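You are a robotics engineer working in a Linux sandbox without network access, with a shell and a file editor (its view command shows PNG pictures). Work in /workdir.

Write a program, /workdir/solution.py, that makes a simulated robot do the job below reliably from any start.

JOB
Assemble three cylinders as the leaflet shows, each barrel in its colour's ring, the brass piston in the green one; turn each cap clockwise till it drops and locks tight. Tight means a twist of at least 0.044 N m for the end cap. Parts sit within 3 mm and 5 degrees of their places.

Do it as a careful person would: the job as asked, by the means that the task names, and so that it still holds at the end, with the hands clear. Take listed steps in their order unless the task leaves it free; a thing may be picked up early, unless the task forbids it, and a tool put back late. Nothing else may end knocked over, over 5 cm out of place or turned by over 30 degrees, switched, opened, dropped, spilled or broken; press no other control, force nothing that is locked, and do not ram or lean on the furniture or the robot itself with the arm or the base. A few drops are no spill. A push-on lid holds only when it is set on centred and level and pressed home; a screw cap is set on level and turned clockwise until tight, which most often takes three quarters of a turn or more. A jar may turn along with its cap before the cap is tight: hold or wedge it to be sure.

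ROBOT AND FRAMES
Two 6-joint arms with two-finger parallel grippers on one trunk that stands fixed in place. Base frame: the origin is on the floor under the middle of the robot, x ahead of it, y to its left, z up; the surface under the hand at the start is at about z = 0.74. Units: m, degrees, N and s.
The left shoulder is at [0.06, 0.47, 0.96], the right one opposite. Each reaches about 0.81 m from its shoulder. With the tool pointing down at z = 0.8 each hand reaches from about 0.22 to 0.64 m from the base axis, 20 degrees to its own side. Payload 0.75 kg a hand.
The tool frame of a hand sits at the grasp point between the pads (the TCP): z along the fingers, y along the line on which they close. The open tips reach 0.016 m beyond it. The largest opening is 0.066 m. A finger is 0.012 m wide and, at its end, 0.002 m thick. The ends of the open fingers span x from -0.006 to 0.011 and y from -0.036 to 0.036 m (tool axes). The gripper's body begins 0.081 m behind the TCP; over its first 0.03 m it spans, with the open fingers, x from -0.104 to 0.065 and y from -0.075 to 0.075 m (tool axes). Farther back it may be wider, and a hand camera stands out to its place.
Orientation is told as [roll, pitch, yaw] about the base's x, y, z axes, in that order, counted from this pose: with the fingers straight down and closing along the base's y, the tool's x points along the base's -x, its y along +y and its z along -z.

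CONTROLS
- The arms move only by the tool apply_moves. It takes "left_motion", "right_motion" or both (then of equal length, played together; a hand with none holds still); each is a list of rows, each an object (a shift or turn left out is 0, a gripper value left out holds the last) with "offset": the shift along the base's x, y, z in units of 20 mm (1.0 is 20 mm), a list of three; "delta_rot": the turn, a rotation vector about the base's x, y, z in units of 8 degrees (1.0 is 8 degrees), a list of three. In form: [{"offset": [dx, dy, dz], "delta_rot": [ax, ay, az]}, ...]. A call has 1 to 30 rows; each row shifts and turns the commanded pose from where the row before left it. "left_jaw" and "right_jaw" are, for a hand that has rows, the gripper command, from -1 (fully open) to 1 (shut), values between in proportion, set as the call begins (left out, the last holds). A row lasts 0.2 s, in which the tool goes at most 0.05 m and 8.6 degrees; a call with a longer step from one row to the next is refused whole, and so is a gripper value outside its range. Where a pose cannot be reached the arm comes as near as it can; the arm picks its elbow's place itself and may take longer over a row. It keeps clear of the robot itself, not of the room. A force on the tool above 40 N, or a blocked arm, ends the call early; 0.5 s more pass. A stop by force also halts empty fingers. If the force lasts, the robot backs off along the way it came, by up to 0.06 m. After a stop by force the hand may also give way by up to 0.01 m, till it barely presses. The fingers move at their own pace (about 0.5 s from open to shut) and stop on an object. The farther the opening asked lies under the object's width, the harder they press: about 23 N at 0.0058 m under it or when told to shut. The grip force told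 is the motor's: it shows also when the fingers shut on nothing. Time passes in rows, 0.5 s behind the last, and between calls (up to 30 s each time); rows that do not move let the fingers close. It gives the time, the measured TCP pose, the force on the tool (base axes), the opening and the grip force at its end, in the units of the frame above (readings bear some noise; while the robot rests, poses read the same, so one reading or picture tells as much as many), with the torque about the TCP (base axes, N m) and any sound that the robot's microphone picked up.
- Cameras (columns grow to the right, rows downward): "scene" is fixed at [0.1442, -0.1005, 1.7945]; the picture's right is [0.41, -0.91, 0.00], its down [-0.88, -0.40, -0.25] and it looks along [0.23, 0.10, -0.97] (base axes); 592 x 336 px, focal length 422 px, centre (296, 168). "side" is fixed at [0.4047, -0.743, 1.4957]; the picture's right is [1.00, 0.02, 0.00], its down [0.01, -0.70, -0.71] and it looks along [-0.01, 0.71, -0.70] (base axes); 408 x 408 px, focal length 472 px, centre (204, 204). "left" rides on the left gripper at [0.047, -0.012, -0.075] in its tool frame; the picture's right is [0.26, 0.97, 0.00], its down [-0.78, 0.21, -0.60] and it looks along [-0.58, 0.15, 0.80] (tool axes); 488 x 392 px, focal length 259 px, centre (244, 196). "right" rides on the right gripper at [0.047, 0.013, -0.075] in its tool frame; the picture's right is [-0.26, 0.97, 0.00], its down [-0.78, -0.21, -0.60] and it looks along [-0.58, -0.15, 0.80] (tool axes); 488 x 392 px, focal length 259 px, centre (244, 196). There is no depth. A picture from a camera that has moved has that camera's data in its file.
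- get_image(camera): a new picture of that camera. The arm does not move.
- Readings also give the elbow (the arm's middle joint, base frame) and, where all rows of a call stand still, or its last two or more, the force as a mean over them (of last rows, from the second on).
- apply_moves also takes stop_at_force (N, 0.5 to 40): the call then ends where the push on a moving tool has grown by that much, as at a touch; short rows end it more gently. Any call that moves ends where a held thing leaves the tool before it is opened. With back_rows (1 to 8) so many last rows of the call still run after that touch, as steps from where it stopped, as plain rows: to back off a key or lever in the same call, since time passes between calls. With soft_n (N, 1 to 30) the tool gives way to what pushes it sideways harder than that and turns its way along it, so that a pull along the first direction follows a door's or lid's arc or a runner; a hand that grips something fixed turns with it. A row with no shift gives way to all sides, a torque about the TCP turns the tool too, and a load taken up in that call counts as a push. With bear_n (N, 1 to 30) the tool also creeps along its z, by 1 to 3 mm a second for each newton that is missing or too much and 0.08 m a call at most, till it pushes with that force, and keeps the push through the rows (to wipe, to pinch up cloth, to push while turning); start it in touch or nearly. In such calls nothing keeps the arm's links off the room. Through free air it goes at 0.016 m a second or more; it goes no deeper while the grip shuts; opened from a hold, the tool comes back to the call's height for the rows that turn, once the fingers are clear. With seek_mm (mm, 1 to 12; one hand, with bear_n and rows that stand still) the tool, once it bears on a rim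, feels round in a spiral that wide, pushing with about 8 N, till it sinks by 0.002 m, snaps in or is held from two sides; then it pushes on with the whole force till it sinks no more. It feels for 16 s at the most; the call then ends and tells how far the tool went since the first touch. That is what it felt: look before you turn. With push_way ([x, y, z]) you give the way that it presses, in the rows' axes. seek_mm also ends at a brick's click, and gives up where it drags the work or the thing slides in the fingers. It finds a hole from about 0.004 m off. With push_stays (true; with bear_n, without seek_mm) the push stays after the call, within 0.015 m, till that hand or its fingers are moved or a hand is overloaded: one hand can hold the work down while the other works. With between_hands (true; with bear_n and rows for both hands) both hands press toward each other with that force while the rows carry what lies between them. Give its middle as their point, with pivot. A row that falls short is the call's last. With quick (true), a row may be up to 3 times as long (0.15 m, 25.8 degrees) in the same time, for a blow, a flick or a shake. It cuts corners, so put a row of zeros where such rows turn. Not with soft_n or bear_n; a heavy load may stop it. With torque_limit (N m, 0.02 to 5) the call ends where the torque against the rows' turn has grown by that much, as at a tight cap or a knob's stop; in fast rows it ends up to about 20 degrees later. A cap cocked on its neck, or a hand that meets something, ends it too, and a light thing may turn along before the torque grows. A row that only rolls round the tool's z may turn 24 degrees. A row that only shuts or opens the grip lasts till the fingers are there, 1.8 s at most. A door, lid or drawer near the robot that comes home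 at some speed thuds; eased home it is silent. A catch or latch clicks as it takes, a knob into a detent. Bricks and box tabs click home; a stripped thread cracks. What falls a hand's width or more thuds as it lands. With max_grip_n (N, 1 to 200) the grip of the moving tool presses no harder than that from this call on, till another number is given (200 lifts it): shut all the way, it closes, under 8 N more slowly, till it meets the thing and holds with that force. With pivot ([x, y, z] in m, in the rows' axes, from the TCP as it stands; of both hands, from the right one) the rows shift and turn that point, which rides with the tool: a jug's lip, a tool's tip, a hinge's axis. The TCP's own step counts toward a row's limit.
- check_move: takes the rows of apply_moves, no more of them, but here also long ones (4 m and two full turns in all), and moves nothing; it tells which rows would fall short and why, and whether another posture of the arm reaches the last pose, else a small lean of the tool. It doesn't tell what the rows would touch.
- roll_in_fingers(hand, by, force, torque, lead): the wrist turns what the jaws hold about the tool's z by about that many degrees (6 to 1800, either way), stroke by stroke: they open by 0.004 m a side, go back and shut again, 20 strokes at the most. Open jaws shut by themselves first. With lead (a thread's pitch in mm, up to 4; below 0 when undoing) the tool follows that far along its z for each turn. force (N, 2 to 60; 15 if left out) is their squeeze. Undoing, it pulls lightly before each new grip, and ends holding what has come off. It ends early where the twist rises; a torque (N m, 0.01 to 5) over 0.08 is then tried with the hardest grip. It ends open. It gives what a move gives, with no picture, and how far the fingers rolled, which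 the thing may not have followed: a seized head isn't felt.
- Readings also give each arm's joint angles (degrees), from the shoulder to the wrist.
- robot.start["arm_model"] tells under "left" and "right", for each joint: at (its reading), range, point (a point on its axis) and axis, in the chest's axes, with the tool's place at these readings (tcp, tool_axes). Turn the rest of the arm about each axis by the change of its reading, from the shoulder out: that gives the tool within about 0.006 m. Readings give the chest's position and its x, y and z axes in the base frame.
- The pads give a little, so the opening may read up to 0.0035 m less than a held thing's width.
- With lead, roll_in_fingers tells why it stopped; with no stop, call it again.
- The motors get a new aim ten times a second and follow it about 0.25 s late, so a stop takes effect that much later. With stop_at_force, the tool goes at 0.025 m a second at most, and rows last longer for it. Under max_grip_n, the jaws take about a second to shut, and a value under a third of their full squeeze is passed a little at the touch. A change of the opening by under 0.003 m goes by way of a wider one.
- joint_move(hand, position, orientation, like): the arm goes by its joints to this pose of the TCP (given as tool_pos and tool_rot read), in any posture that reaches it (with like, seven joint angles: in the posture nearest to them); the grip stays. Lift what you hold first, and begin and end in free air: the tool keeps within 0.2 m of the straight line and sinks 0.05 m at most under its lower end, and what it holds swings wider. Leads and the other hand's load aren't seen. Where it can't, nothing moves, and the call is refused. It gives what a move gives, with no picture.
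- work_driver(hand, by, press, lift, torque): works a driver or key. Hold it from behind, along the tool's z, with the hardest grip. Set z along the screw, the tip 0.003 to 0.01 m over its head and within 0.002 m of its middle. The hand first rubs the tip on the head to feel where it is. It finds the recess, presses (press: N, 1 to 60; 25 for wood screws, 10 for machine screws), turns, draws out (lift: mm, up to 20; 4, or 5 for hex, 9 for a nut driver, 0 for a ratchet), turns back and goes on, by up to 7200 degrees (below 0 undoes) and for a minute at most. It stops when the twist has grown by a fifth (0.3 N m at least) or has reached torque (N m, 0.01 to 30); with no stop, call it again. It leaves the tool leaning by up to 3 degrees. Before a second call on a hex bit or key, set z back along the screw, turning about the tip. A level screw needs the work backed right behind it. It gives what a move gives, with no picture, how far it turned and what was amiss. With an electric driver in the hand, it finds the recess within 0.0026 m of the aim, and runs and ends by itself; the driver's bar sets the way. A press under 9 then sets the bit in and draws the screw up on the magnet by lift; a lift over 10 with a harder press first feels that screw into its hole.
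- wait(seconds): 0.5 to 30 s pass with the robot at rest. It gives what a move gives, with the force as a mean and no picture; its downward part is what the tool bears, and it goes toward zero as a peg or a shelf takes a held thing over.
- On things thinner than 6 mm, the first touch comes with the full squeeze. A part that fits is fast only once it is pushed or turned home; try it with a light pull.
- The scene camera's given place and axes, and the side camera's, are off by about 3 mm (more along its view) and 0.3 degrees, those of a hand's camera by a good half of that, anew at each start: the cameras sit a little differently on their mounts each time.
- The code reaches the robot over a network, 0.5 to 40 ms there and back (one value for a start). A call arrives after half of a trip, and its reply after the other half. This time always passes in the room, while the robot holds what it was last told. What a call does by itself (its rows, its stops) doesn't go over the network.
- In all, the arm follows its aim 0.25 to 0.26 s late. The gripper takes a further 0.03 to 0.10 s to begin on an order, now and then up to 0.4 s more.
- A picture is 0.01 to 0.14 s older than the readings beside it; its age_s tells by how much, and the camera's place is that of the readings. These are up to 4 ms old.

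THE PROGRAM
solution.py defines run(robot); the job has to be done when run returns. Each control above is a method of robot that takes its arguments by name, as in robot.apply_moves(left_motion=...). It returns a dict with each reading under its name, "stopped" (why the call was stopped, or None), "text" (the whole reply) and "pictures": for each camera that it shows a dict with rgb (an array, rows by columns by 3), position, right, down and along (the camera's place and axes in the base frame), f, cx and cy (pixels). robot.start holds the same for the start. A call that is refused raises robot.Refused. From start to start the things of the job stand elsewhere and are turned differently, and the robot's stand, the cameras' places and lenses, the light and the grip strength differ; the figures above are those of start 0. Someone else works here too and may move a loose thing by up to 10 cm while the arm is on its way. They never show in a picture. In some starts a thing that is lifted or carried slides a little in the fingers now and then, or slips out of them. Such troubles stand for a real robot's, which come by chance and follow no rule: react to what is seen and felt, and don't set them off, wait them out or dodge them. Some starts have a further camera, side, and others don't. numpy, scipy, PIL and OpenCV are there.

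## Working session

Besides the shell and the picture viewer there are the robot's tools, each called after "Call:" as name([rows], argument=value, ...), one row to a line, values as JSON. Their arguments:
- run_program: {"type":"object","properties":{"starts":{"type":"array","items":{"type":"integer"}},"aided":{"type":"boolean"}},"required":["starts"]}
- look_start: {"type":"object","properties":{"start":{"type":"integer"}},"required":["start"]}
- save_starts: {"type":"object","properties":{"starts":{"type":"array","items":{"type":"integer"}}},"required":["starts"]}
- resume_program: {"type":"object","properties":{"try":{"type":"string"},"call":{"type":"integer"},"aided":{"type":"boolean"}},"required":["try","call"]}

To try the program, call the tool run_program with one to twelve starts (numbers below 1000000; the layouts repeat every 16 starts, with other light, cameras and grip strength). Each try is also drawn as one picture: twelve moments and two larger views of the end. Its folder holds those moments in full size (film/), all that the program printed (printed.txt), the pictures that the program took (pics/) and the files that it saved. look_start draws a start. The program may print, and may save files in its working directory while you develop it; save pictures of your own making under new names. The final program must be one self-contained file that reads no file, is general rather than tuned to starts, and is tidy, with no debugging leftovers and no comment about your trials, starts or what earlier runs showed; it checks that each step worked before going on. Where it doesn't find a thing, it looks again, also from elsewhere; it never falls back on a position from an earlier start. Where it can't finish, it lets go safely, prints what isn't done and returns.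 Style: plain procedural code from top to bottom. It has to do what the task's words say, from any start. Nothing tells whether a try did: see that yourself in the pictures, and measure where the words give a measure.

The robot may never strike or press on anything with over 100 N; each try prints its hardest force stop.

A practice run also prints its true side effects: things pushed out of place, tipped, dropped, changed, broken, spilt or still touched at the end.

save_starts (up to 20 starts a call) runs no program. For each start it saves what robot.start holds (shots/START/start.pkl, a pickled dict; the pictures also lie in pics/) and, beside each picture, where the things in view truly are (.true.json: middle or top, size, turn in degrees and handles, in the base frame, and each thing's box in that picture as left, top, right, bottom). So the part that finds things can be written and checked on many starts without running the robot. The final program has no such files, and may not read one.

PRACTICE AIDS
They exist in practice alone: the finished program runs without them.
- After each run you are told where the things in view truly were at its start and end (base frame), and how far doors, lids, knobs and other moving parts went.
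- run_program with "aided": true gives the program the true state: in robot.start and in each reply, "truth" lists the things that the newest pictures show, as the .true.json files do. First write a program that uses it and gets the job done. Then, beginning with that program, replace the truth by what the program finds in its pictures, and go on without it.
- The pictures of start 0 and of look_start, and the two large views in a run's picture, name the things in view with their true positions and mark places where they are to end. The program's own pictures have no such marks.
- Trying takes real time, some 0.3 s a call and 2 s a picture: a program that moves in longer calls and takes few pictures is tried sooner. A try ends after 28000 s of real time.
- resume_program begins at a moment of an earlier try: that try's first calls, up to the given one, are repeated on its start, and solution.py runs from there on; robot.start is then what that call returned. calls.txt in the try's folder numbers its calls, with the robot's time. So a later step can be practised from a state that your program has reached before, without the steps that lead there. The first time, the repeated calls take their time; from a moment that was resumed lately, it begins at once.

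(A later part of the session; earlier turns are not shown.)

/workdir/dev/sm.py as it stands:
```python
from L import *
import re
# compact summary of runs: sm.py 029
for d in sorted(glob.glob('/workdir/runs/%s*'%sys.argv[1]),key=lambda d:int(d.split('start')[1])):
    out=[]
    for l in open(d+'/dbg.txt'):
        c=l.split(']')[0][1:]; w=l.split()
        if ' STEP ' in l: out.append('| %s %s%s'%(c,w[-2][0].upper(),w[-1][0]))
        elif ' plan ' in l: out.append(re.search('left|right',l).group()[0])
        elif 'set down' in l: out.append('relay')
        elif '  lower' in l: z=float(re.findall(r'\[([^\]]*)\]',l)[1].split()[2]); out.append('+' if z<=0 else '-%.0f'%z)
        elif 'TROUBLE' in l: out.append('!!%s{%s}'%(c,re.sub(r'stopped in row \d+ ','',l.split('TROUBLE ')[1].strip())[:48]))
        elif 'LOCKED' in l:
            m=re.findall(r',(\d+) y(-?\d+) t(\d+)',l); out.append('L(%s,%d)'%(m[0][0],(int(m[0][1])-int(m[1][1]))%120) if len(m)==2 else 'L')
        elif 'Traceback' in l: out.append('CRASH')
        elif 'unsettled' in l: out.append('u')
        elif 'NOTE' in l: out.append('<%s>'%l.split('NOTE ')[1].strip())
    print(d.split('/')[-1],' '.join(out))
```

Call:
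run_program(starts=[40004,120004,314174,314175,314179,300,301,304,305,306,309,313], aided=true)

```text
start 40004: the program ran to its end; ended at 1036 s after 782 calls; force stops 0; side effects: none; picture: runs/053_start40004/film.png
truly, at the start (base frame, m): wide-bore barrel middle [0.533, -0.058, 0.752], turned 108.0 degrees; large piston middle [0.415, 0.05, 0.751], turned 60.0 degrees; coil spring middle [0.514, -0.135, 0.748], turned -40.0 degrees; narrow-bore barrel middle [0.38, 0.294, 0.752], turned -123.0 degrees; small piston middle [0.336, -0.002, 0.751], turned 100.0 degrees; coil spring middle [0.594, -0.172, 0.75], turned 30.0 degrees; wide-bore barrel middle [0.387, 0.206, 0.752], turned -31.0 degrees; large piston middle [0.419, -0.099, 0.751], turned 39.0 degrees; coil spring middle [0.293, -0.125, 0.748], turned -6.0 degrees; end cap middle [0.388, -0.167, 0.764], turned -76.0 degrees; end cap middle [0.403, -0.223, 0.764], turned -41.0 degrees; end cap middle [0.417, -0.279, 0.764], turned -6.0 degrees; cap stand middle [0.403, -0.223, 0.752], turned -76.0 degrees; small parts tray middle [0.528, -0.239, 0.744], turned -95.0 degrees
truly, at the end (base frame, m): wide-bore barrel middle [0.471, 0.1, 0.766], turned 14.0 degrees; large piston middle [0.471, 0.1, 0.767], turned -75.0 degrees; coil spring middle [0.47, -0.059, 0.769], turned -162.0 degrees; narrow-bore barrel middle [0.47, 0.019, 0.766], turned -136.0 degrees; small piston middle [0.47, 0.02, 0.767], turned -16.0 degrees; coil spring middle [0.47, 0.019, 0.769], turned -81.0 degrees; wide-bore barrel middle [0.47, -0.06, 0.766], turned -45.0 degrees; large piston middle [0.47, -0.059, 0.767], turned -88.0 degrees; coil spring middle [0.472, 0.099, 0.769], turned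 -125.0 degrees; end cap middle [0.471, 0.1, 0.779], turned 9.0 degrees; end cap middle [0.47, -0.06, 0.779], turned -45.0 degrees; end cap middle [0.47, 0.019, 0.779], turned -15.0 degrees; black lead middle [0.378, -0.475, 0.743]; red tape gun middle [0.459, 0.519, 0.769], turned 10.0 degrees; black plug middle [0.505, -0.451, 0.746], turned -90.0 degrees; black plug middle [0.505, -0.499, 0.746], turned -90.0 degrees
truly, parts that move: brown carton right wall turns from 90 (shut) to 0 (open) degrees: 2 at the start, 2 to 2 on the way, 2 at the end; brown carton right bottom flap turns from 90 (shut) to 0 (open) degrees: -0 at the start, -0 to -0 on the way, -0 at the end; brown carton back bottom flap turns from 90 (shut) to 0 (open) degrees: 0 at the start, 0 to 0 on the way, 0 at the end
calls 782 real 613 cpu 57

start 120004: the program ran to its end; ended at 2979 s after 2328 calls; force stops 0; side effects: none; picture: runs/053_start120004/film.png
truly, at the start (base frame, m): wide-bore barrel middle [0.533, -0.058, 0.752], turned 108.0 degrees; large piston middle [0.415, 0.05, 0.751], turned 60.0 degrees; coil spring middle [0.514, -0.135, 0.748], turned -40.0 degrees; narrow-bore barrel middle [0.38, 0.294, 0.752], turned -123.0 degrees; small piston middle [0.336, -0.002, 0.751], turned 100.0 degrees; wide-bore barrel middle [0.387, 0.206, 0.752], turned -31.0 degrees; large piston middle [0.419, -0.099, 0.751], turned 39.0 degrees; coil spring middle [0.293, -0.125, 0.748], turned -6.0 degrees; end cap middle [0.389, -0.167, 0.764], turned -76.0 degrees; end cap middle [0.403, -0.223, 0.764], turned -41.0 degrees; end cap middle [0.417, -0.279, 0.764], turned -6.0 degrees; cap stand middle [0.403, -0.223, 0.752], turned -76.0 degrees;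 small parts tray middle [0.528, -0.239, 0.744], turned -95.0 degrees
truly, at the end (base frame, m): wide-bore barrel middle [0.469, 0.1, 0.766], turned 147.0 degrees; large piston middle [0.469, 0.1, 0.767], turned 60.0 degrees; narrow-bore barrel middle [0.471, 0.02, 0.766], turned -8.0 degrees; small piston middle [0.471, 0.02, 0.767], turned 93.0 degrees; wide-bore barrel middle [0.47, -0.06, 0.766], turned 90.0 degrees; large piston middle [0.47, -0.059, 0.767], turned 49.0 degrees; end cap middle [0.389, -0.167, 0.764], turned -76.0 degrees; end cap middle [0.403, -0.223, 0.764], turned -41.0 degrees; end cap middle [0.417, -0.279, 0.764], turned -6.0 degrees; black lead middle [0.378, -0.475, 0.743]; red tape gun middle [0.459, 0.519, 0.769], turned 10.0 degrees; black plug middle [0.505, -0.451, 0.746], turned -90.0 degrees; black plug middle [0.505, -0.499, 0.746], turned -90.0 degrees; blue lead middle [0.379, -0.625, 0.743]; blue plug middle [0.505, -0.601, 0.746], turned -90.0 degrees; cap stand middle [0.403, -0.223, 0.752], turned -76.0 degrees
truly, parts that move: brown carton right wall turns from 90 (shut) to 0 (open) degrees: 2 at the start, 2 to 2 on the way, 2 at the end; brown carton right bottom flap turns from 90 (shut) to 0 (open) degrees: -0 at the start, -0 to -0 on the way, -0 at the end; brown carton back bottom flap turns from 90 (shut) to 0 (open) degrees: 0 at the start, 0 to 0 on the way, 0 at the end; brown carton right top flap turns from 90 (shut) to 0 (open) degrees: -0 at the start, -0 to -0 on the way, -0 at the end
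Stopped: no spring is to be seen
Not done: the spring for the white ring
Not done: the cap for the yellow ring
Not done: the cap for the green ring
Not done: the cap for the white ring
calls 2328 real 1635 cpu 178

start 314174: the program ran to its end; ended at 992 s after 715 calls; force stops 0; side effects: none; picture: runs/053_start314174/film.png
truly, at the start (base frame, m): wide-bore barrel middle [0.477, 0.202, 0.752], turned 64.0 degrees; large piston middle [0.28, 0.051, 0.751], turned 146.0 degrees; coil spring middle [0.303, -0.291, 0.748], turned 162.0 degrees; narrow-bore barrel middle [0.491, 0.126, 0.752], turned -34.0 degrees; small piston middle [0.604, -0.254, 0.751], turned -156.0 degrees; coil spring middle [0.284, -0.002, 0.748], turned -43.0 degrees; wide-bore barrel middle [0.345, 0.023, 0.752], turned 33.0 degrees; large piston middle [0.471, -0.067, 0.751], turned 82.0 degrees; coil spring middle [0.581, -0.315, 0.748], turned -4.0 degrees; end cap middle [0.362, -0.127, 0.764], turned -121.0 degrees; end cap middle [0.332, -0.177, 0.764], turned -86.0 degrees; end cap middle [0.303, -0.227, 0.764], turned -51.0 degrees; cap stand middle [0.332, -0.177, 0.752], turned -121.0 degrees; small parts tray middle [0.47, -0.225, 0.744], turned -90.0 degrees; leaflet middle [0.667, -0.011, 0.873], turned -94.0 degrees
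truly, at the end (base frame, m): wide-bore barrel middle [0.42, 0.1, 0.766], turned -98.0 degrees; large piston middle [0.421, 0.1, 0.767], turned 28.0 degrees; coil spring middle [0.42, 0.02, 0.769], turned 148.0 degrees; narrow-bore barrel middle [0.42, 0.019, 0.766], turned -179.0 degrees; small piston middle [0.42, 0.02, 0.767], turned 71.0 degrees; wide-bore barrel middle [0.42, -0.06, 0.766], turned -112.0 degrees; large piston middle [0.42, -0.06, 0.767], turned -41.0 degrees; coil spring middle [0.422, -0.06, 0.769], turned -112.0 degrees; end cap middle [0.42, 0.1, 0.779], turned 142.0 degrees; end cap middle [0.42, 0.019, 0.779], turned -58.0 degrees; end cap middle [0.42, -0.06, 0.779], turned 117.0 degrees; red tape gun middle [0.409, 0.519, 0.769], turned 10.0 degrees; black lead middle [0.328, -0.475, 0.743]; black plug middle [0.455, -0.451, 0.746], turned -90.0 degrees; black plug middle [0.455, -0.499, 0.746], turned -90.0 degrees; blue plug middle [0.455, -0.601, 0.746], turned -90.0 degrees
truly, parts that move: brown carton right wall turns from 90 (shut) to 0 (open) degrees: 2 at the start, 2 to 2 on the way, 2 at the end
calls 715 real 596 cpu 58

start 314175: the program ran to its end; ended at 945 s after 674 calls; force stops 0; side effects: none; picture: runs/053_start314175/film.png
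truly, at the start (base frame, m): wide-bore barrel middle [0.571, 0.069, 0.752], turned -6.0 degrees; large piston middle [0.38, -0.105, 0.751], turned 11.0 degrees; coil spring middle [0.571, -0.153, 0.748], turned -126.0 degrees; narrow-bore barrel middle [0.41, -0.166, 0.752], turned -135.0 degrees; small piston middle [0.612, -0.396, 0.751], turned -16.0 degrees; coil spring middle [0.352, -0.037, 0.748], turned 47.0 degrees; wide-bore barrel middle [0.416, 0.126, 0.752], turned 161.0 degrees; large piston middle [0.394, 0.027, 0.751], turned -177.0 degrees; end cap middle [0.403, -0.28, 0.764], turned -88.0 degrees; end cap middle [0.405, -0.338, 0.764], turned -53.0 degrees; end cap middle [0.407, -0.396, 0.764], turned -18.0 degrees; cap stand middle [0.405, -0.338, 0.752], turned -88.0 degrees; small parts tray middle [0.52, -0.325, 0.744], turned -90.0 degrees; red tape gun middle [0.459, 0.419, 0.769], turned 10.0 degrees
truly, at the end (base frame, m): wide-bore barrel middle [0.471, 0.0, 0.766], turned -67.0 degrees; large piston middle [0.47, 0.0, 0.767], turned -151.0 degrees; coil spring middle [0.47, -0.08, 0.769], turned 105.0 degrees; narrow-bore barrel middle [0.47, -0.08, 0.766], turned 25.0 degrees; small piston middle [0.47, -0.08, 0.767], turned -117.0 degrees; coil spring middle [0.47, -0.159, 0.769], turned -89.0 degrees; wide-bore barrel middle [0.469, -0.16, 0.766], turned 98.0 degrees; large piston middle [0.469, -0.161, 0.767], turned 25.0 degrees; end cap middle [0.471, 0.0, 0.779], turned 51.0 degrees; end cap middle [0.469, -0.16, 0.779], turned 96.0 degrees; end cap middle [0.47, -0.08, 0.779], turned 28.0 degrees; red tape gun middle [0.459, 0.419, 0.769], turned 10.0 degrees; cap stand middle [0.404, -0.338, 0.752], turned -88.0 degrees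; black lead middle [0.378, -0.575, 0.743]; black plug middle [0.505, -0.551, 0.746], turned -90.0 degrees; small parts tray middle [0.52, -0.325, 0.744], turned -90.0 degrees
truly, parts that move: brown carton right bottom flap turns from 90 (shut) to 0 (open) degrees: -0 at the start, -0 to -0 on the way, -0 at the end; brown carton right wall turns from 90 (shut) to 0 (open) degrees: 2 at the start, 2 to 2 on the way, 2 at the end; brown carton back bottom flap turns from 90 (shut) to 0 (open) degrees: 0 at the start, 0 to 0 on the way, 0 at the end; brown carton back wall turns from 90 (shut) to 0 (open) degrees: 178 at the start, 178 to 178 on the way, 178 at the end
calls 674 real 586 cpu 55

start 314179: the program ran to its end; ended at 912 s after 664 calls; force stops 0; side effects: none; picture: runs/053_start314179/film.png
truly, at the start (base frame, m): wide-bore barrel middle [0.271, 0.23, 0.752], turned -122.0 degrees; large piston middle [0.285, -0.163, 0.751], turned 89.0 degrees; coil spring middle [0.301, -0.027, 0.748], turned -106.0 degrees; narrow-bore barrel middle [0.358, 0.161, 0.752], turned -130.0 degrees; small piston middle [0.653, -0.324, 0.751], turned -165.0 degrees; coil spring middle [0.469, -0.134, 0.748], turned 21.0 degrees; wide-bore barrel middle [0.512, -0.033, 0.752], turned 161.0 degrees; large piston middle [0.234, -0.198, 0.751], turned 130.0 degrees; coil spring middle [0.504, -0.228, 0.748], turned 5.0 degrees; end cap middle [0.315, -0.223, 0.764], turned -76.0 degrees; end cap middle [0.329, -0.279, 0.764], turned -41.0 degrees; end cap middle [0.342, -0.335, 0.764], turned -6.0 degrees; cap stand middle [0.329, -0.279, 0.752], turned -76.0 degrees; small parts tray middle [0.47, -0.325, 0.744], turned -90.0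 degrees; red tape gun middle [0.409, 0.419, 0.769], turned 10.0 degrees; leaflet middle [0.706, -0.033, 0.873], turned -92.0 degrees
truly, at the end (base frame, m): wide-bore barrel middle [0.42, 0.0, 0.766], turned -6.0 degrees; large piston middle [0.421, 0.001, 0.767], turned 32.0 degrees; coil spring middle [0.419, -0.08, 0.769], turned 124.0 degrees; narrow-bore barrel middle [0.42, -0.08, 0.766], turned -77.0 degrees; small piston middle [0.419, -0.079, 0.767], turned 90.0 degrees; coil spring middle [0.419, -0.161, 0.769], turned -107.0 degrees; wide-bore barrel middle [0.42, -0.159, 0.766], turned -14.0 degrees; large piston middle [0.419, -0.159, 0.767], turned 8.0 degrees; coil spring middle [0.422, 0.0, 0.769], turned -65.0 degrees; end cap middle [0.42, 0.0, 0.779], turned -127.0 degrees; end cap middle [0.42, -0.159, 0.779], turned 105.0 degrees; end cap middle [0.42, -0.08, 0.779], turned 169.0 degrees; red tape gun middle [0.409, 0.419, 0.769], turned 10.0 degrees; black plug middle [0.455, -0.551, 0.746], turned -90.0 degrees; black lead middle [0.328, -0.575, 0.743]; small parts tray middle [0.47, -0.325, 0.744], turned -90.0 degrees
truly, parts that move: brown carton right wall turns from 90 (shut) to 0 (open) degrees: 2 at the start, 2 to 2 on the way, 2 at the end; brown carton right bottom flap turns from 90 (shut) to 0 (open) degrees: -0 at the start, -0 to -0 on the way, -0 at the end
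calls 664 real 568 cpu 55

start 300: the program ran to its end; ended at 925 s after 683 calls; force stops 0; side effects: none; picture: runs/053_start300/film.png
truly, at the start (base frame, m): wide-bore barrel middle [0.269, 0.268, 0.752], turned 118.0 degrees; large piston middle [0.25, -0.283, 0.751], turned -1.0 degrees; coil spring middle [0.326, -0.095, 0.748], turned -52.0 degrees; narrow-bore barrel middle [0.285, 0.101, 0.752], turned 163.0 degrees; small piston middle [0.544, -0.081, 0.751], turned -173.0 degrees; wide-bore barrel middle [0.512, -0.026, 0.752], turned 76.0 degrees; large piston middle [0.498, -0.14, 0.751], turned -143.0 degrees; coil spring middle [0.319, -0.138, 0.748], turned -176.0 degrees; end cap middle [0.334, -0.205, 0.764], turned -84.0 degrees; end cap middle [0.34, -0.262, 0.764], turned -49.0 degrees; end cap middle [0.346, -0.32, 0.764], turned -14.0 degrees; cap stand middle [0.34, -0.262, 0.752], turned -84.0 degrees; small parts tray middle [0.47, -0.275, 0.744], turned -90.0 degrees; leaflet middle [0.722, -0.018, 0.873], turned -94.0 degrees
truly, at the end (base frame, m): wide-bore barrel middle [0.42, 0.05, 0.766], turned 65.0 degrees; large piston middle [0.42, 0.051, 0.767], turned 119.0 degrees; narrow-bore barrel middle [0.42, -0.031, 0.766], turned 145.0 degrees; small piston middle [0.42, -0.03, 0.767], turned 70.0 degrees; wide-bore barrel middle [0.42, -0.11, 0.766], turned -36.0 degrees; large piston middle [0.42, -0.109, 0.767], turned 101.0 degrees; coil spring middle [0.421, 0.05, 0.769], turned -90.0 degrees; end cap middle [0.42, 0.05, 0.779], turned -176.0 degrees; end cap middle [0.42, -0.11, 0.779], turned -154.0 degrees; end cap middle [0.42, -0.031, 0.779], turned 26.0 degrees; red tape gun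 middle [0.409, 0.469, 0.769], turned 10.0 degrees; black plug middle [0.455, -0.501, 0.746], turned -90.0 degrees; black lead middle [0.328, -0.525, 0.743]; black plug middle [0.455, -0.549, 0.746], turned -90.0 degrees; cap stand middle [0.34, -0.263, 0.752], turned -84.0 degrees; small parts tray middle [0.47, -0.275, 0.744], turned -90.0 degrees
truly, parts that move: brown carton back wall turns from 90 (shut) to 0 (open) degrees: 178 at the start, 178 to 178 on the way, 178 at the end; brown carton back bottom flap turns from 90 (shut) to 0 (open) degrees: 0 at the start, 0 to 0 on the way, 0 at the end; brown carton right wall turns from 90 (shut) to 0 (open) degrees: 2 at the start, 2 to 2 on the way, 2 at the end; brown carton right top flap turns from 90 (shut) to 0 (open) degrees: -0 at the start, -0 to -0 on the way, -0 at the end
calls 683 real 572 cpu 58

start 301: the program ran to its end; ended at 956 s after 727 calls; force stops 0; side effects: none; picture: runs/053_start301/film.png
truly, at the start (base frame, m): wide-bore barrel middle [0.36, 0.049, 0.752], turned 174.0 degrees; large piston middle [0.419, -0.09, 0.751], turned -153.0 degrees; coil spring middle [0.334, -0.228, 0.748], turned 120.0 degrees; narrow-bore barrel middle [0.556, 0.323, 0.752], turned 10.0 degrees; small piston middle [0.573, -0.01, 0.751], turned 113.0 degrees; coil spring middle [0.698, -0.237, 0.748], turned 75.0 degrees; wide-bore barrel middle [0.332, -0.114, 0.752], turned -168.0 degrees; large piston middle [0.545, -0.055, 0.751], turned 132.0 degrees; coil spring middle [0.607, -0.07, 0.748], turned -156.0 degrees; end cap middle [0.4, -0.221, 0.764], turned -93.0 degrees; end cap middle [0.398, -0.279, 0.764], turned -58.0 degrees; end cap middle [0.395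, -0.337, 0.764], turned -23.0 degrees; cap stand middle [0.398, -0.279, 0.752], turned -93.0 degrees; small parts tray middle [0.52, -0.275, 0.744], turned -90.0 degrees
truly, at the end (base frame, m): wide-bore barrel middle [0.471, 0.05, 0.766], turned 104.0 degrees; large piston middle [0.469, -0.109, 0.767], turned 55.0 degrees; coil spring middle [0.47, 0.049, 0.769], turned -151.0 degrees; narrow-bore barrel middle [0.47, -0.031, 0.766], turned -7.0 degrees; small piston middle [0.47, -0.031, 0.767], turned 36.0 degrees; coil spring middle [0.469, -0.031, 0.769], turned 48.0 degrees; wide-bore barrel middle [0.47, -0.11, 0.766], turned 73.0 degrees; large piston middle [0.471, 0.05, 0.767], turned 6.0 degrees; coil spring middle [0.469, -0.109, 0.769], turned 87.0 degrees; end cap middle [0.471, 0.05, 0.779], turned -135.0 degrees; end cap middle [0.47, -0.031, 0.779], turned -10.0 degrees; end cap middle [0.47, -0.11, 0.779], turned -163.0 degrees; red tape gun middle [0.459, 0.469, 0.769], turned 10.0 degrees; black lead middle [0.378, -0.525, 0.743]; black plug middle [0.505, -0.501, 0.746], turned -90.0 degrees; cap stand middle [0.396, -0.28, 0.752], turned -92.0 degrees
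truly, parts that move: brown carton right wall turns from 90 (shut) to 0 (open) degrees: 2 at the start, 2 to 2 on the way, 2 at the end; brown carton right bottom flap turns from 90 (shut) to 0 (open) degrees: -0 at the start, -0 to -0 on the way, -0 at the end
calls 727 real 587 cpu 58

start 304: the program ran to its end; ended at 956 s after 730 calls; force stops 0; side effects: none; picture: runs/053_start304/film.png
truly, at the start (base frame, m): wide-bore barrel middle [0.414, 0.263, 0.752], turned 66.0 degrees; large piston middle [0.331, -0.089, 0.751], turned -131.0 degrees; coil spring middle [0.522, -0.215, 0.748], turned 28.0 degrees; narrow-bore barrel middle [0.373, 0.155, 0.752], turned 6.0 degrees; small piston middle [0.389, -0.115, 0.751], turned -68.0 degrees; coil spring middle [0.65, -0.359, 0.748], turned 99.0 degrees; wide-bore barrel middle [0.388, 0.06, 0.752], turned 67.0 degrees; large piston middle [0.544, -0.128, 0.751], turned 85.0 degrees; coil spring middle [0.563, -0.186, 0.748], turned -47.0 degrees; end cap middle [0.398, -0.223, 0.764], turned -102.0 degrees; end cap middle [0.386, -0.28, 0.764], turned -67.0 degrees; end cap middle [0.374, -0.337, 0.764], turned -32.0 degrees; cap stand middle [0.386, -0.28, 0.752], turned -102.0 degrees; red tape gun middle [0.459, 0.419, 0.769], turned 10.0 degrees; small parts tray middle [0.52, -0.325, 0.744], turned -90.0 degrees
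truly, at the end (base frame, m): wide-bore barrel middle [0.47, 0.0, 0.766], turned 77.0 degrees; large piston middle [0.47, 0.0, 0.767], turned 17.0 degrees; coil spring middle [0.47, -0.08, 0.769], turned -96.0 degrees; narrow-bore barrel middle [0.47, -0.08, 0.766], turned 27.0 degrees; small piston middle [0.47, -0.079, 0.767], turned 161.0 degrees; coil spring middle [0.47, -0.16, 0.769], turned -6.0 degrees; wide-bore barrel middle [0.469, -0.16, 0.766], turned -99.0 degrees; large piston middle [0.47, -0.16, 0.767], turned -37.0 degrees; coil spring middle [0.471, 0.001, 0.769], turned -132.0 degrees; end cap middle [0.47, 0.0, 0.779], turned -42.0 degrees; end cap middle [0.469, -0.16, 0.779], turned 124.0 degrees; end cap middle [0.47, -0.08, 0.779], turned 26.0 degrees; red tape gun middle [0.459, 0.419, 0.769], turned 10.0 degrees; black lead middle [0.378, -0.575, 0.743]; cap stand middle [0.386, -0.281, 0.752], turned -102.0 degrees; black plug middle [0.505, -0.551, 0.746], turned -90.0 degrees
truly, parts that move: brown carton right bottom flap turns from 90 (shut) to 0 (open) degrees: -0 at the start, -0 to -0 on the way, -0 at the end; brown carton right wall turns from 90 (shut) to 0 (open) degrees: 2 at the start, 2 to 2 on the way, 2 at the end; brown carton back bottom flap turns from 90 (shut) to 0 (open) degrees: 0 at the start, 0 to 0 on the way, 0 at the end
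calls 730 real 583 cpu 55

start 305: the program ran to its end; ended at 1345 s after 983 calls; force stops 0; side effects: none; picture: runs/053_start305/film.png
truly, at the start (base frame, m): wide-bore barrel middle [0.451, -0.089, 0.752], turned -165.0 degrees; large piston middle [0.382, -0.148, 0.751], turned 88.0 degrees; coil spring middle [0.585, 0.034, 0.748], turned -6.0 degrees; narrow-bore barrel middle [0.381, 0.039, 0.752], turned -120.0 degrees; small piston middle [0.734, -0.235, 0.751], turned 76.0 degrees; coil spring middle [0.5, -0.217, 0.75], turned -150.0 degrees; wide-bore barrel middle [0.42, 0.206, 0.752], turned 21.0 degrees; large piston middle [0.439, 0.032, 0.751], turned 10.0 degrees; coil spring middle [0.363, -0.276, 0.748], turned -123.0 degrees; end cap middle [0.433, -0.232, 0.764], turned -91.0 degrees; end cap middle [0.432, -0.29, 0.764], turned -56.0 degrees; end cap middle [0.431, -0.348, 0.764], turned -21.0 degrees; cap stand middle [0.432, -0.29, 0.752], turned -91.0 degrees; small parts tray middle [0.57, -0.325, 0.744], turned -90.0 degrees
truly, at the end (base frame, m): wide-bore barrel middle [0.519, 0.0, 0.766], turned 110.0 degrees; large piston middle [0.52, -0.16, 0.767], turned -105.0 degrees; narrow-bore barrel middle [0.52, -0.08, 0.766], turned 81.0 degrees; small piston middle [0.52, -0.079, 0.767], turned -125.0 degrees; coil spring middle [0.52, -0.079, 0.769], turned 9.0 degrees; wide-bore barrel middle [0.519, -0.16, 0.766], turned 96.0 degrees; large piston middle [0.519, 0.0, 0.767], turned -71.0 degrees; coil spring middle [0.519, -0.001, 0.769], turned 11.0 degrees; end cap middle [0.519, -0.16, 0.779], turned 97.0 degrees; end cap middle [0.519, 0.0, 0.779], turned -31.0 degrees; end cap middle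 [0.52, -0.08, 0.779], turned -32.0 degrees; red tape gun middle [0.509, 0.419, 0.769], turned 10.0 degrees; black lead middle [0.428, -0.575, 0.743]; cap stand middle [0.43, -0.291, 0.752], turned -91.0 degrees; black plug middle [0.555, -0.551, 0.746], turned -90.0 degrees; small parts tray middle [0.57, -0.325, 0.744], turned -90.0 degrees
truly, parts that move: brown carton right bottom flap turns from 90 (shut) to 0 (open) degrees: -0 at the start, -0 to -0 on the way, -0 at the end; brown carton back bottom flap turns from 90 (shut) to 0 (open) degrees: 0 at the start, 0 to 0 on the way, 0 at the end; brown carton right wall turns from 90 (shut) to 0 (open) degrees: 2 at the start, 2 to 2 on the way, 2 at the end; brown carton back wall turns from 90 (shut) to 0 (open) degrees: 178 at the start, 178 to 178 on the way, 178 at the end
calls 983 real 793 cpu 84

start 306: the program ran to its end; ended at 1058 s after 546 calls; force stops 0; side effects: none; picture: runs/053_start306/film.png
truly, at the start (base frame, m): wide-bore barrel middle [0.375, 0.156, 0.752], turned 2.0 degrees; large piston middle [0.595, -0.12, 0.751], turned -62.0 degrees; coil spring middle [0.59, -0.005, 0.748], turned 91.0 degrees; narrow-bore barrel middle [0.383, -0.021, 0.752], turned 120.0 degrees; small piston middle [0.563, -0.043, 0.751], turned 163.0 degrees; wide-bore barrel middle [0.536, 0.131, 0.752], turned 111.0 degrees; large piston middle [0.591, 0.092, 0.751], turned -151.0 degrees; coil spring middle [0.325, -0.093, 0.748], turned 35.0 degrees; end cap middle [0.43, -0.177, 0.764], turned -96.0 degrees; end cap middle [0.424, -0.235, 0.764], turned -61.0 degrees; end cap middle [0.419, -0.293, 0.764], turned -26.0 degrees; cap stand middle [0.424, -0.235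, 0.752], turned -96.0 degrees; small parts tray middle [0.52, -0.225, 0.744], turned -90.0 degrees
truly, at the end (base frame, m): wide-bore barrel middle [0.47, 0.099, 0.766], turned 91.0 degrees; large piston middle [0.595, -0.12, 0.751], turned -62.0 degrees; narrow-bore barrel middle [0.47, 0.02, 0.766], turned 131.0 degrees; small piston middle [0.563, -0.071, 0.746], turned -168.0 degrees; wide-bore barrel middle [0.47, -0.06, 0.766], turned 76.0 degrees; large piston middle [0.47, 0.099, 0.767], turned -158.0 degrees; end cap middle [0.43, -0.177, 0.764], turned -96.0 degrees; end cap middle [0.424, -0.235, 0.764], turned -61.0 degrees; end cap middle [0.419, -0.293, 0.764], turned -26.0 degrees; black lead middle [0.378, -0.475, 0.743]; red tape gun middle [0.459, 0.519, 0.769], turned 10.0 degrees; black plug middle [0.505, -0.451, 0.746], turned -90.0 degrees; black plug middle [0.505, -0.499, 0.746], turned -90.0 degrees; blue lead middle [0.378, -0.625, 0.743]; blue plug middle [0.505, -0.601, 0.746], turned -90.0 degrees; cap stand middle [0.424, -0.235, 0.752], turned -96.0 degrees
truly, parts that move: brown carton right bottom flap turns from 90 (shut) to 0 (open) degrees: -0 at the start, -0 to -0 on the way, -0 at the end; brown carton right wall turns from 90 (shut) to 0 (open) degrees: 2 at the start, 2 to 2 on the way, 2 at the end; brown carton right top flap turns from 90 (shut) to 0 (open) degrees: -0 at the start, -0 to -0 on the way, -0 at the end
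Stopped: no brass piston is to be seen
Not done: the brass piston for the green ring
Not done: the red piston for the white ring
Not done: the spring for the yellow ring
Not done: the spring for the green ring
Not done: the spring for the white ring
Not done: the cap for the yellow ring
Not done: the cap for the green ring
Not done: the cap for the white ring
calls 546 real 577 cpu 84

start 309: the program ran to its end; ended at 1308 s after 946 calls; force stops 0; side effects: none; picture: runs/053_start309/film.png
truly, at the start (base frame, m): wide-bore barrel middle [0.343, 0.224, 0.752], turned -179.0 degrees; large piston middle [0.312, 0.042, 0.751], turned -76.0 degrees; narrow-bore barrel middle [0.268, -0.063, 0.752], turned 143.0 degrees; small piston middle [0.349, -0.025, 0.751], turned 125.0 degrees; coil spring middle [0.247, -0.256, 0.748], turned 125.0 degrees; wide-bore barrel middle [0.288, 0.156, 0.752], turned 125.0 degrees; large piston middle [0.467, 0.199, 0.751], turned -134.0 degrees; coil spring middle [0.296, -0.28, 0.748], turned -106.0 degrees; end cap middle [0.377, -0.173, 0.764], turned -101.0 degrees; end cap middle [0.366, -0.23, 0.764], turned -66.0 degrees; end cap middle [0.355, -0.287, 0.764], turned -31.0 degrees; cap stand middle [0.366, -0.23, 0.752], turned -101.0 degrees; small parts tray middle [0.47, -0.225, 0.744], turned -90.0 degrees; black plug middle [0.455, -0.451, 0.746], turned -90.0 degrees; leaflet middle [0.703, 0.005, 0.873], turned -94.0 degrees; black lead middle [0.328, -0.475, 0.743]
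truly, at the end (base frame, m): wide-bore barrel middle [0.421, 0.1, 0.766], turned 157.0 degrees; large piston middle [0.42, -0.06, 0.767], turned 139.0 degrees; coil spring middle [0.421, 0.1, 0.769], turned 88.0 degrees; narrow-bore barrel middle [0.42, 0.02, 0.766], turned 138.0 degrees; small piston middle [0.421, 0.02, 0.767], turned 18.0 degrees; coil spring middle [0.42, 0.02, 0.769], turned -101.0 degrees; wide-bore barrel middle [0.42, -0.06, 0.766], turned 143.0 degrees; large piston middle [0.42, 0.1, 0.767], turned 53.0 degrees; coil spring middle [0.419, -0.058, 0.769], turned 61.0 degrees; end cap middle [0.421, 0.1, 0.779], turned 41.0 degrees; end cap middle [0.42, 0.02, 0.779], turned -114.0 degrees; end cap middle [0.42, -0.06, 0.779], turned 145.0 degrees; red tape gun middle [0.409, 0.519, 0.769], turned 10.0 degrees; black lead middle [0.328, -0.475, 0.743]; black plug middle [0.455, -0.451, 0.746], turned -90.0 degrees; black plug middle [0.455, -0.499, 0.746], turned -90.0 degrees
truly, parts that move: brown carton right wall turns from 90 (shut) to 0 (open) degrees: 2 at the start, 2 to 2 on the way, 2 at the end
calls 946 real 740 cpu 68

start 313: the program ran to its end; ended at 955 s after 727 calls; force stops 0; side effects: none; picture: runs/053_start313/film.png
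truly, at the start (base frame, m): wide-bore barrel middle [0.598, 0.338, 0.752], turned -121.0 degrees; large piston middle [0.293, -0.039, 0.751], turned -56.0 degrees; coil spring middle [0.392, -0.13, 0.748], turned 160.0 degrees; narrow-bore barrel middle [0.36, -0.017, 0.752], turned -39.0 degrees; small piston middle [0.566, -0.073, 0.751], turned -62.0 degrees; coil spring middle [0.54, -0.029, 0.748], turned -175.0 degrees; wide-bore barrel middle [0.381, 0.094, 0.752], turned -7.0 degrees; large piston middle [0.449, -0.17, 0.754], turned -148.0 degrees; coil spring middle [0.59, -0.147, 0.748], turned 107.0 degrees; end cap middle [0.364, -0.19, 0.764], turned -114.0 degrees; end cap middle [0.341, -0.243, 0.764], turned -79.0 degrees; end cap middle [0.318, -0.297, 0.764], turned -44.0 degrees; cap stand middle [0.341, -0.243, 0.752], turned -114.0 degrees; small parts tray middle [0.52, -0.275, 0.744], turned -90.0 degrees; red tape gun middle [0.459, 0.469, 0.769], turned 10.0 degrees; leaflet middle [0.731, -0.134, 0.873], turned -95.0 degrees
truly, at the end (base frame, m): wide-bore barrel middle [0.47, 0.05, 0.766], turned 87.0 degrees; large piston middle [0.47, 0.051, 0.767], turned -166.0 degrees; coil spring middle [0.47, 0.05, 0.769], turned 166.0 degrees; narrow-bore barrel middle [0.47, -0.031, 0.766], turned -147.0 degrees; small piston middle [0.471, -0.03, 0.767], turned -155.0 degrees; coil spring middle [0.468, -0.111, 0.769], turned 51.0 degrees; wide-bore barrel middle [0.47, -0.111, 0.766], turned -148.0 degrees; large piston middle [0.469, -0.111, 0.767], turned 79.0 degrees; coil spring middle [0.47, -0.03, 0.769], turned 21.0 degrees; end cap middle [0.47, 0.05, 0.779], turned -161.0 degrees; end cap middle [0.47, -0.111, 0.779],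 turned 90.0 degrees; end cap middle [0.47, -0.031, 0.779], turned -30.0 degrees; red tape gun middle [0.459, 0.469, 0.769], turned 10.0 degrees; black lead middle [0.378, -0.525, 0.743]; black plug middle [0.505, -0.501, 0.746], turned -90.0 degrees; black plug middle [0.505, -0.549, 0.746], turned -90.0 degrees
truly, parts that move: brown carton back wall turns from 90 (shut) to 0 (open) degrees: 178 at the start, 178 to 178 on the way, 178 at the end; brown carton right bottom flap turns from 90 (shut) to 0 (open) degrees: -0 at the start, -0 to -0 on the way, -0 at the end
calls 727 real 586 cpu 56
```

```bash
cd /workdir/dev && python3 sm.py 053 | sed -E 's/\| [0-9]+ [BPS][ygw] [lr] (u )?\+ (u )?//g' | cut -c1-700; echo; grep -n -A28 "STEP brass piston" ../runs/053_start306/dbg.txt | head -60 | cut -c1-220
```

```text
053_start300 | 75 Bg l !!77{the green barrel is not where it was} <o0.2> <o0.4> <o0.2> | 405 Cy r -2 L(779,119) | 491 Cg r -2 L(779,1) | 584 Cw r -2 <n39> L(779,2)
053_start301 | 120 Bw r !!123{the white barrel is not where it was} <o0.8> <o1.0> <o0.2> | 430 Cy r -1 L(779,1) | 522 Cg r -2 L(779,117) | 612 Cw r -2 <n39> L(779,4)
053_start304 <o0.3> <o1.1> <o2.1> <o0.8> | 458 Cy r -2 L(779,1) | 552 Cg r -2 L(779,119) | 644 Cw r -2 L(779,103)
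053_start305 | 126 Bw l relay -8 | 226 Pg r relay -5 <o1.2> | 383 Sg r !!385{the spring is not where it was} | 388 Sg r -2 -2 -3 -2 !!530{the spring does not go in} relay -9 <o0.7> | 590 Sw r !!592{the spring is not where it was} | 595 Sw l relay -8 <o2.1> <o0.9> | 678 Cy r -0 L(779,99) | 775 Cg r u -2 <n38> L(779,7) | 889 Cw r -2 u L(779,1)
053_start306 <n39> | 143 Bw l !!146{the white barrel is not where it was} | 236 Pg r !!254{(right hand): the held thing left the tool; the } !!259{the brass piston is not where it was} | 262 Pg l !!289{the brass piston is not where it was} | 292 Pg l !!318{the brass piston is not where it was} | 321 Pg !!364{no brass piston is to be seen} | 367 Pg !!403{no brass piston is to be seen} | 406 Pg !!454{no brass piston is to be seen} | 457 Pg !!490{no brass piston is to be seen} | 493 Pg !!506{the arm has fallen short} | 509 Pg !!542{no brass piston is to be seen}
053_start309 <o1.8> <o0.4> <o0.2> <o1.2> | 422 Cy r -2 u <n39> <n39> L(779,4) | 543 Cg r u -3 <n39> <n39> u <n39> <again> l -2 <n39> <again> l -2 <n39> <again> l u -0 L(779,108) | 831 Cw r -3 <n39> <n39> L(779,2)
053_start313 <o2.4> <o0.8> <o1.1> <o1.6> <o0.2> | 457 Cy r -0 L(779,112) | 554 Cg r -2 L(779,117) | 647 Cw r -2 L(779,118)
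053_start40004 | 40 By r -7 + <o1.6> <o0.8> <o0.8> <o2.2> <o1.0> | 506 Cy r -2 <n39> L(779,115) | 612 Cg r -2 L(779,1) | 701 Cw r -2 L(779,0)
053_start120004 | 128 Bw r !!133{the white barrel is not where it was} | 262 Pw r r + <o0.6> !!377{the spring is not where it was} | 380 Sg r -3 -3 -2 -2 !!547{the spring does not go in} relay -1 | 566 Sg r -4 -4 -3 -3 !!725{the spring does not go in} relay -3 | 741 Sg r -5 -5 -3 -3 !!890{the spring does not go in} relay -3 | 904 Sg r -4 -2 -2 -2 !!1053{the spring does not go in} relay -2 | 1069 Sg r -5 -4 -3 -3 !!1222{the spring does not go in} relay -3 | 1239 Sg r -5 -4 -3 -2 !!1396{the spring does not go in} relay -3 | 1410 Sg r -5 -3 -3 -2 !!1567{the spring does not go in} relay -3 | 1582 Sg r -4 -4 -4 -3 !!1735{the spring does not go in} relay -4 | 1747 Sg r -4 -2 <n15> <n14> <n20> <n15
053_start314174 | 40 By l !!54{the yellow barrel has slipped} | 135 Py l -8 + <o2.4> u <o2.6> <o1.0> <o1.0> <o1.6> <o1.3> | 462 Cy l -1 L(779,0) | 541 Cg r -2 L(779,1) | 625 Cw r -1 L(779,109)
053_start314175 <o0.2> <o1.1> <o0.8> | 391 Cy r -2 <n39> L(779,118) | 492 Cg r -0 L(779,3) | 577 Cw r -2 <n39> L(779,118)
053_start314179 <o1.5> <o0.2> <wall> <o2.0> <o1.4> | 405 Cy r -2 L(779,119) | 490 Cg r -3 L(779,6) | 574 Cw r -2 L(779,119)

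111:[236] STEP brass piston green
112-[236]  plan brass piston [559.26 -42.41 740.  ] right tilt -27.00 yaw 240.00 cost 0.13 True
113-[239]     jig right 0.89 [-1.2  -1.28  1.04  0.2   0.27 -0.06]
114-[239]   examine brass piston 0.70 [-1.81  0.05 -0.  ] lean 0.53 T<piston 563,-43,751 y163 t0>
115-[241]   examine brass piston 0.79 [-0.05  0.48 -0.  ] lean 0.59 T<piston 563,-43,751 y163 t0>
116-[249]   at grip [ 0.9  -0.01  1.25 -0.27 -0.36  0.39]
117-[250]   closed 6.80
118-[252]   slides [0.74 0.7  0.5  0.38]
119-[252]   held 0.74 [-0.01  0.01  0.   -0.   -0.35 -0.  ] lean 0.64 T<piston 561,-44,775 y162 t1>
120-[253] STOPPED stopped in row 8 (right hand): the held thing left the tool; the commanded pose is now the measured one
121-[254] TROUBLE stopped in row 8 (right hand): the held thing left the tool; the commanded pose is now the measured one
122-[259]     jig right 0.82 [ 0.03 -0.07  0.72  0.19  0.52  0.16]
123-[259]   inner brass piston False 0.53 0.00 T<piston 563,-71,746 y-168 t103>
124-[259]   gap error 0.56
125-[259] TROUBLE the brass piston is not where it was
126:[262] STEP brass piston green
127-[264]     jig right 0.84 [ 0.63 -0.49 -0.56  0.06  0.05  0.04]
128-[266]   examine brass piston 0.16 [7.08 3.52 0.  ] lean 0.03 T<piston 563,-71,746 y-168 t103>
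129-[268]     jig right 0.85 [ 1.7   1.48 -0.04  0.   -0.52 -0.05]
130-[272]     jig left 0.83 [ 0.09  0.88 -0.33 -0.37  0.43  0.26]
131-[276]     jig right 0.86 [-0.85  0.22  0.75  0.05  0.2   0.06]
132-[276]   examine brass piston 0.13 [ 0.99 -7.97  0.  ] lean 0.10 T<piston 563,-71,746 y-168 t103>
133-[278]     jig right 0.84 [ 1.47  2.8   1.64 -0.24 -0.03 -0.03]
134-[284]     jig right 0.88 [ 0.94 -1.64  1.74 -0.58  0.29  0.37]
135-[287]     jig left 0.89 [-0.69  0.49 -0.31 -0.13  0.15  0.03]
136-[287]   examine brass piston 0.49 [9.55 8.48 0.  ] lean 0.27 T<piston 563,-71,746 y-168 t103>
137-[287]  plan brass piston [472.95  91.79 754.  ] left tilt -27.00 yaw 120.00 cost 50.18 True
138-[289]     jig left 0.84 [ 0.41 -0.83  0.72 -0.05 -0.04  0.01]
139-[289]   examine brass piston 0.65 [-7.66  9.68  0.  ] lean 0.69 T<piston 563,-71,746 y-168 t103>
140-[289] TROUBLE the brass piston is not where it was
141:[292] STEP brass piston green
142-[294]     jig left 0.86 [ 1.52 -1.39  0.02 -0.25 -0.05 -0.03]
143-[296]     jig left 0.87 [ 1.98 -1.68  1.02 -0.12 -0.09 -0.16]
144-[300]     jig left 0.90 [-1.02  1.12 -0.51 -0.06  0.12 -0.07]
145-[303]     jig right 0.90 [-0.76  0.29  0.87  0.19  0.06 -0.02]
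146-[303]   examine brass piston 0.17 [ 3.58 -8.05  0.  ] lean 0.12 T<piston 563,-71,746 y-168 t103>
147-[306]     jig left 0.87 [-0.46 -0.11 -0.25  0.12 -0.31 -0.09]
148-[311]     jig right 0.88 [ 0.68 -1.47  1.32 -0.55  0.33  0.28]
149-[313]   examine brass piston 0.23 [-5.9  10.24  0.  ] lean 0.16 T<piston 563,-71,746 y-168 t103>
150-[316]     jig left 0.90 [-0.27  0.28 -0.09 -0.15  0.04  0.06]
151-[316]   examine brass piston 0.39 [ 7.21  1.52 -0.  ] lean 0.16 T<piston 563,-71,746 y-168 t103>
152-[316]  plan brass piston [467.85  83.82 754.  ] left tilt -34.00 yaw 100.00 cost 34.31 True
153-[318]     jig left 0.84 [ 0.51 -0.59  0.53 -0.03  0.24  0.01]
154-[318]   examine brass piston 0.45 [-4.21 15.23 -0.  ] lean 0.24 T<piston 563,-71,746 y-168 t103>
155-[318] TROUBLE the brass piston is not where it was
156:[321] STEP brass piston green
157-[323]     jig left 0.88 [ 0.83 -0.62 -0.55 -0.4  -0.15 -0.06]
158-[325]     jig left 0.86 [ 1.8  -1.55  0.88 -0.17 -0.08 -0.08]
159-[329]     jig left 0.89 [-1.39  1.   -0.37  0.05  0.13 -0.05]
160-[332]     jig right 0.90 [-0.76  0.1   1.01  0.24  0.06 -0.04]
161-[332]   examine brass piston 0.23 [ 0.98  7.5  -0.  ] lean 0.17 T<piston 563,-71,746 y-168 t103>
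162-[335]     jig left 0.89 [-0.17 -0.24 -0.15 -0.06 -0.16 -0.06]
163-[340]     jig right 0.93 [-0.52  0.19  0.61  0.03  0.05  0.04]
164-[340]   examine brass piston 0.15 [ 0.91 -6.25  0.  ] lean 0.05 T<piston 563,-71,746 y-168 t103>
165-[342]   examine brass piston 0.28 [7.08 0.22 0.  ] lean 0.01 T<piston 563,-71,746 y-168 t103>
166-[344]     jig right 0.90 [ 0.93 -1.93  1.28 -0.5   0.2   0.3 ]
167-[346]     jig right 0.86 [ 0.53 -0.32  0.91  0.35 -0.    0.02]
168-[346]   examine brass piston 0.31 [-5.66  5.91  0.  ] lean 0.08 T<piston 563,-71,746 y-168 t103>
169-[348]     jig right 0.90 [-0.75  0.1   0.35  0.03 -0.01  0.02]
170-[348]   examine brass piston 0.10 [-2.6  -4.86  0.  ] lean 0.08 T<piston 563,-71,746 y-168 t103>
```

```bash
cd /workdir/dev && grep -n -A16 "STEP yellow barrel" ../runs/053_start314174/dbg.txt | head -36 | cut -c1-200; sed -n 50,58p ../runs/053_start314174/calls.txt | cut -c1-250; echo; sed -n 50,58p ../runs/048_start314174/calls.txt | cut -c1-250; grep -l "left the tool" ../runs/*/calls.txt ../runs/*/dbg.txt; grep -l "has slipped" ../runs/*/dbg.txt
```

```text
18:[40] STEP yellow barrel yellow
19-[40]  plan yellow barrel [477.37 209.6  739.85] left tilt -20.00 yaw 280.00 cost 0.02 True
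20-[42]     jig left 0.92 [-2.97  1.25 -1.52 -0.22  0.39  0.03]
21-[42]   examine yellow barrel 0.91 [-0.88  0.86 -0.79] lean 0.12 T<barrel 477,202,752 y64 t0>
22-[44]   examine yellow barrel 0.83 [-0.18  0.26 -0.06] lean 0.09 T<barrel 477,202,752 y64 t0>
23-[46]   at grip [ 0.07 -0.2  -0.44  0.02 -0.1   0.31]
24-[47]   closed 38.70
25-[49]   slides [0.75 0.74 0.46 0.39]
26-[49]   held 0.75 [-0.82  0.15 -0.16  0.2  -1.88  0.07] lean 1.80 T<barrel 477,202,779 y64 t0>
27-[52]     jig left 0.94 [-0.41  0.58 -0.2  -0.43 -0.11 -0.  ]
28-[52]   slides [0.67 0.43 0.51 0.4 ]
29-[52]   held 0.67 [-0.64  0.11 -0.38  0.18 -1.56  0.07] lean 0.10 T<barrel 420,97,794 y34 t2>
30-[52]   axis 0.94 [-0.22  0.5  -0.46]
31-[54]     jig left 0.77 [ 0.14  0.58  0.15 -0.93  0.05 -0.15]
32-[54] TROUBLE the yellow barrel has slipped
33-[59]     jig left 0.96 [-0.38  0.31  0.11 -0.24 -0.08  0.07]
34-[59]   barrel 0.94 [-0.24 -0.2   0.16  0.15  1.41 -0.  ] T<barrel 420,100,766 y32 t0> T<barrel 420,100,766 y32 t0>
50 118.9 s apply_moves
51 120.1 s apply_moves
52 120.1 s get_image
53 122.2 s apply_moves
54 122.2 s get_image
55 122.9 s apply_moves
56 124.9 s apply_moves
57 127.2 s apply_moves
58 129.4 s apply_moves

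50 114.7 s apply_moves
51 115.5 s apply_moves
52 116.2 s apply_moves
53 118.5 s apply_moves
54 120.0 s apply_moves
55 120.0 s get_image
56 122.7 s apply_moves
57 123.8 s apply_moves
58 123.8 s get_image
../runs/021_start0/dbg.txt
../runs/035_start13/dbg.txt
../runs/040_start50/dbg.txt
../runs/053_start306/dbg.txt
../runs/053_start314174/dbg.txt
```

```bash
cd /workdir/dev && awk -F'[][]' '$2>=370 && $2<=570' ../runs/053_start120004/dbg.txt | cut -c1-200 | head -70
```

```text
[371]   lower 12 [-0.24 -0.75 -0.84] 0 T<spring 471,19,780 y-56 t6>
[377]     jig right 0.79 [-0.14 -0.81  0.67  0.    0.19  0.11]
[377]   inner spring False 0.18 0.00 T<spring 470,19,769 y-57 t0>
[377]   gap error -0.45
[377] TROUBLE the spring is not where it was
[380] STEP spring green
[380]  plan spring [ 593.65 -177.55  739.99] right tilt -27.00 yaw 240.00 cost 0.05 True
[382]   examine spring 0.77 [-1.96 -0.17  2.27] lean 17.11 T<spring 594,-172,750 y30 t16>
[384]   examine spring 0.73 [-0.15 -0.46  0.  ] lean 17.13 T<spring 594,-172,750 y30 t16>
[388]   at grip [-0.63  0.11 -0.75  0.19 -0.05  0.71]
[389]   closed 14.50
[391]   slides [0.79 0.64 0.78 0.78 0.64 0.76 0.75 0.64 0.71 0.69 0.23 0.65]
[391]   held 0.79 [ 3.73 -0.37  0.82  0.61 10.92  0.6 ] lean 1.65 T<spring 596,-174,774 y30 t1>
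[394]     jig right 0.81 [-0.08 -0.72  0.32  0.29  0.33  0.07]
[394]   slides [0.4  0.35 0.41 0.41 0.37 0.41 0.41 0.35 0.37 0.38 0.31 0.36]
[394]   held 0.40 [ 3.73 -0.37  0.82  0.61 10.92  0.6 ] lean 4.79 T<spring 465,21,801 y49 t4>
[394]   axis 0.83 [-0.57 -0.98  0.34]
[396]     jig right 0.82 [-0.26 -0.69  0.48  0.42  0.26  0.  ]
[396]   slides [0.32 0.27 0.32 0.3  0.26 0.28 0.27 0.28 0.36 0.22 0.3  0.34]
[396]   held 0.32 [ 3.73 -0.37  0.82  0.61 10.92  0.6 ] lean 4.07 T<spring 468,23,796 y49 t3>
[396]   axis 0.82 [ 0.21 -0.01  0.09]
[437]   lower 39 [2.73 1.49 3.29] 13 T<spring 471,21,769 y-58 t1>
[439]     jig right 0.83 [-0.24 -0.6   0.43  0.34  0.37  0.06]
[439]   slides [0.3  0.28 0.35 0.31 0.33 0.36 0.31 0.33 0.33 0.29 0.32 0.33]
[439]   held 0.36 [ 3.73 -0.37  0.82  0.61 10.92  0.6 ] lean 10.16 T<spring 470,21,769 y-58 t0>
[439]   axis 0.83 [ 0.37  0.82 -0.09]
[469]   lower 26 [1.75 1.31 2.98] 13 T<spring 470,21,769 y-57 t1>
[471]     jig right 0.84 [-0.1  -0.42  0.5   0.31  0.34  0.07]
[471]   slides [0.46 0.41 0.49 0.5  0.45 0.51 0.51 0.31 0.49 0.5  0.3  0.48]
[471]   held 0.46 [ 3.73 -0.37  0.82  0.61 10.92  0.6 ] lean 10.37 T<spring 471,20,793 y47 t1>
[471]   axis 0.86 [-0.05  0.22  0.  ]
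[505]   lower 33 [2.02 1.4  2.35] 13 T<spring 470,21,769 y-58 t2>
[507]     jig right 0.83 [ 0.04 -0.16  0.28  0.31  0.41  0.06]
[507]   slides [0.44 0.42 0.45 0.45 0.44 0.46 0.45 0.45 0.44 0.44 0.23 0.39]
[507]   held 0.44 [ 3.73 -0.37  0.82  0.61 10.92  0.6 ] lean 7.61 T<spring 471,20,792 y47 t1>
[507]   axis 0.86 [ 0.11  0.19 -0.16]
[546]   lower 34 [2.06 2.31 1.77] 13 T<spring 470,21,769 y-58 t3>
[547] TROUBLE the spring does not go in
[547]  set down [320. -92. 740.]
[549]   slides [0.73 0.75 0.81 0.76 0.72 0.7  0.61 0.65 0.61 0.56 0.38 0.56]
[549]   held 0.81 [ 2.65 -1.13  2.04  1.38 11.88  1.21] lean 1.42 T<spring 320,-89,772 y108 t1>
[562]   lower 12 [-0.76 -0.07  0.61] 1 T<spring 322,-88,748 y108 t2>
[566] STEP spring green
[566]  plan spring [319.53 -91.81 740.  ] right tilt -27.00 yaw 50.00 cost 0.02 True
[568]   examine spring 0.89 [-1.37 -0.02  0.  ] lean 0.13 T<spring 321,-88,748 y109 t0>
[570]   examine spring 0.88 [-0.02  0.17 -0.  ] lean 0.12 T<spring 321,-88,748 y109 t0>
```

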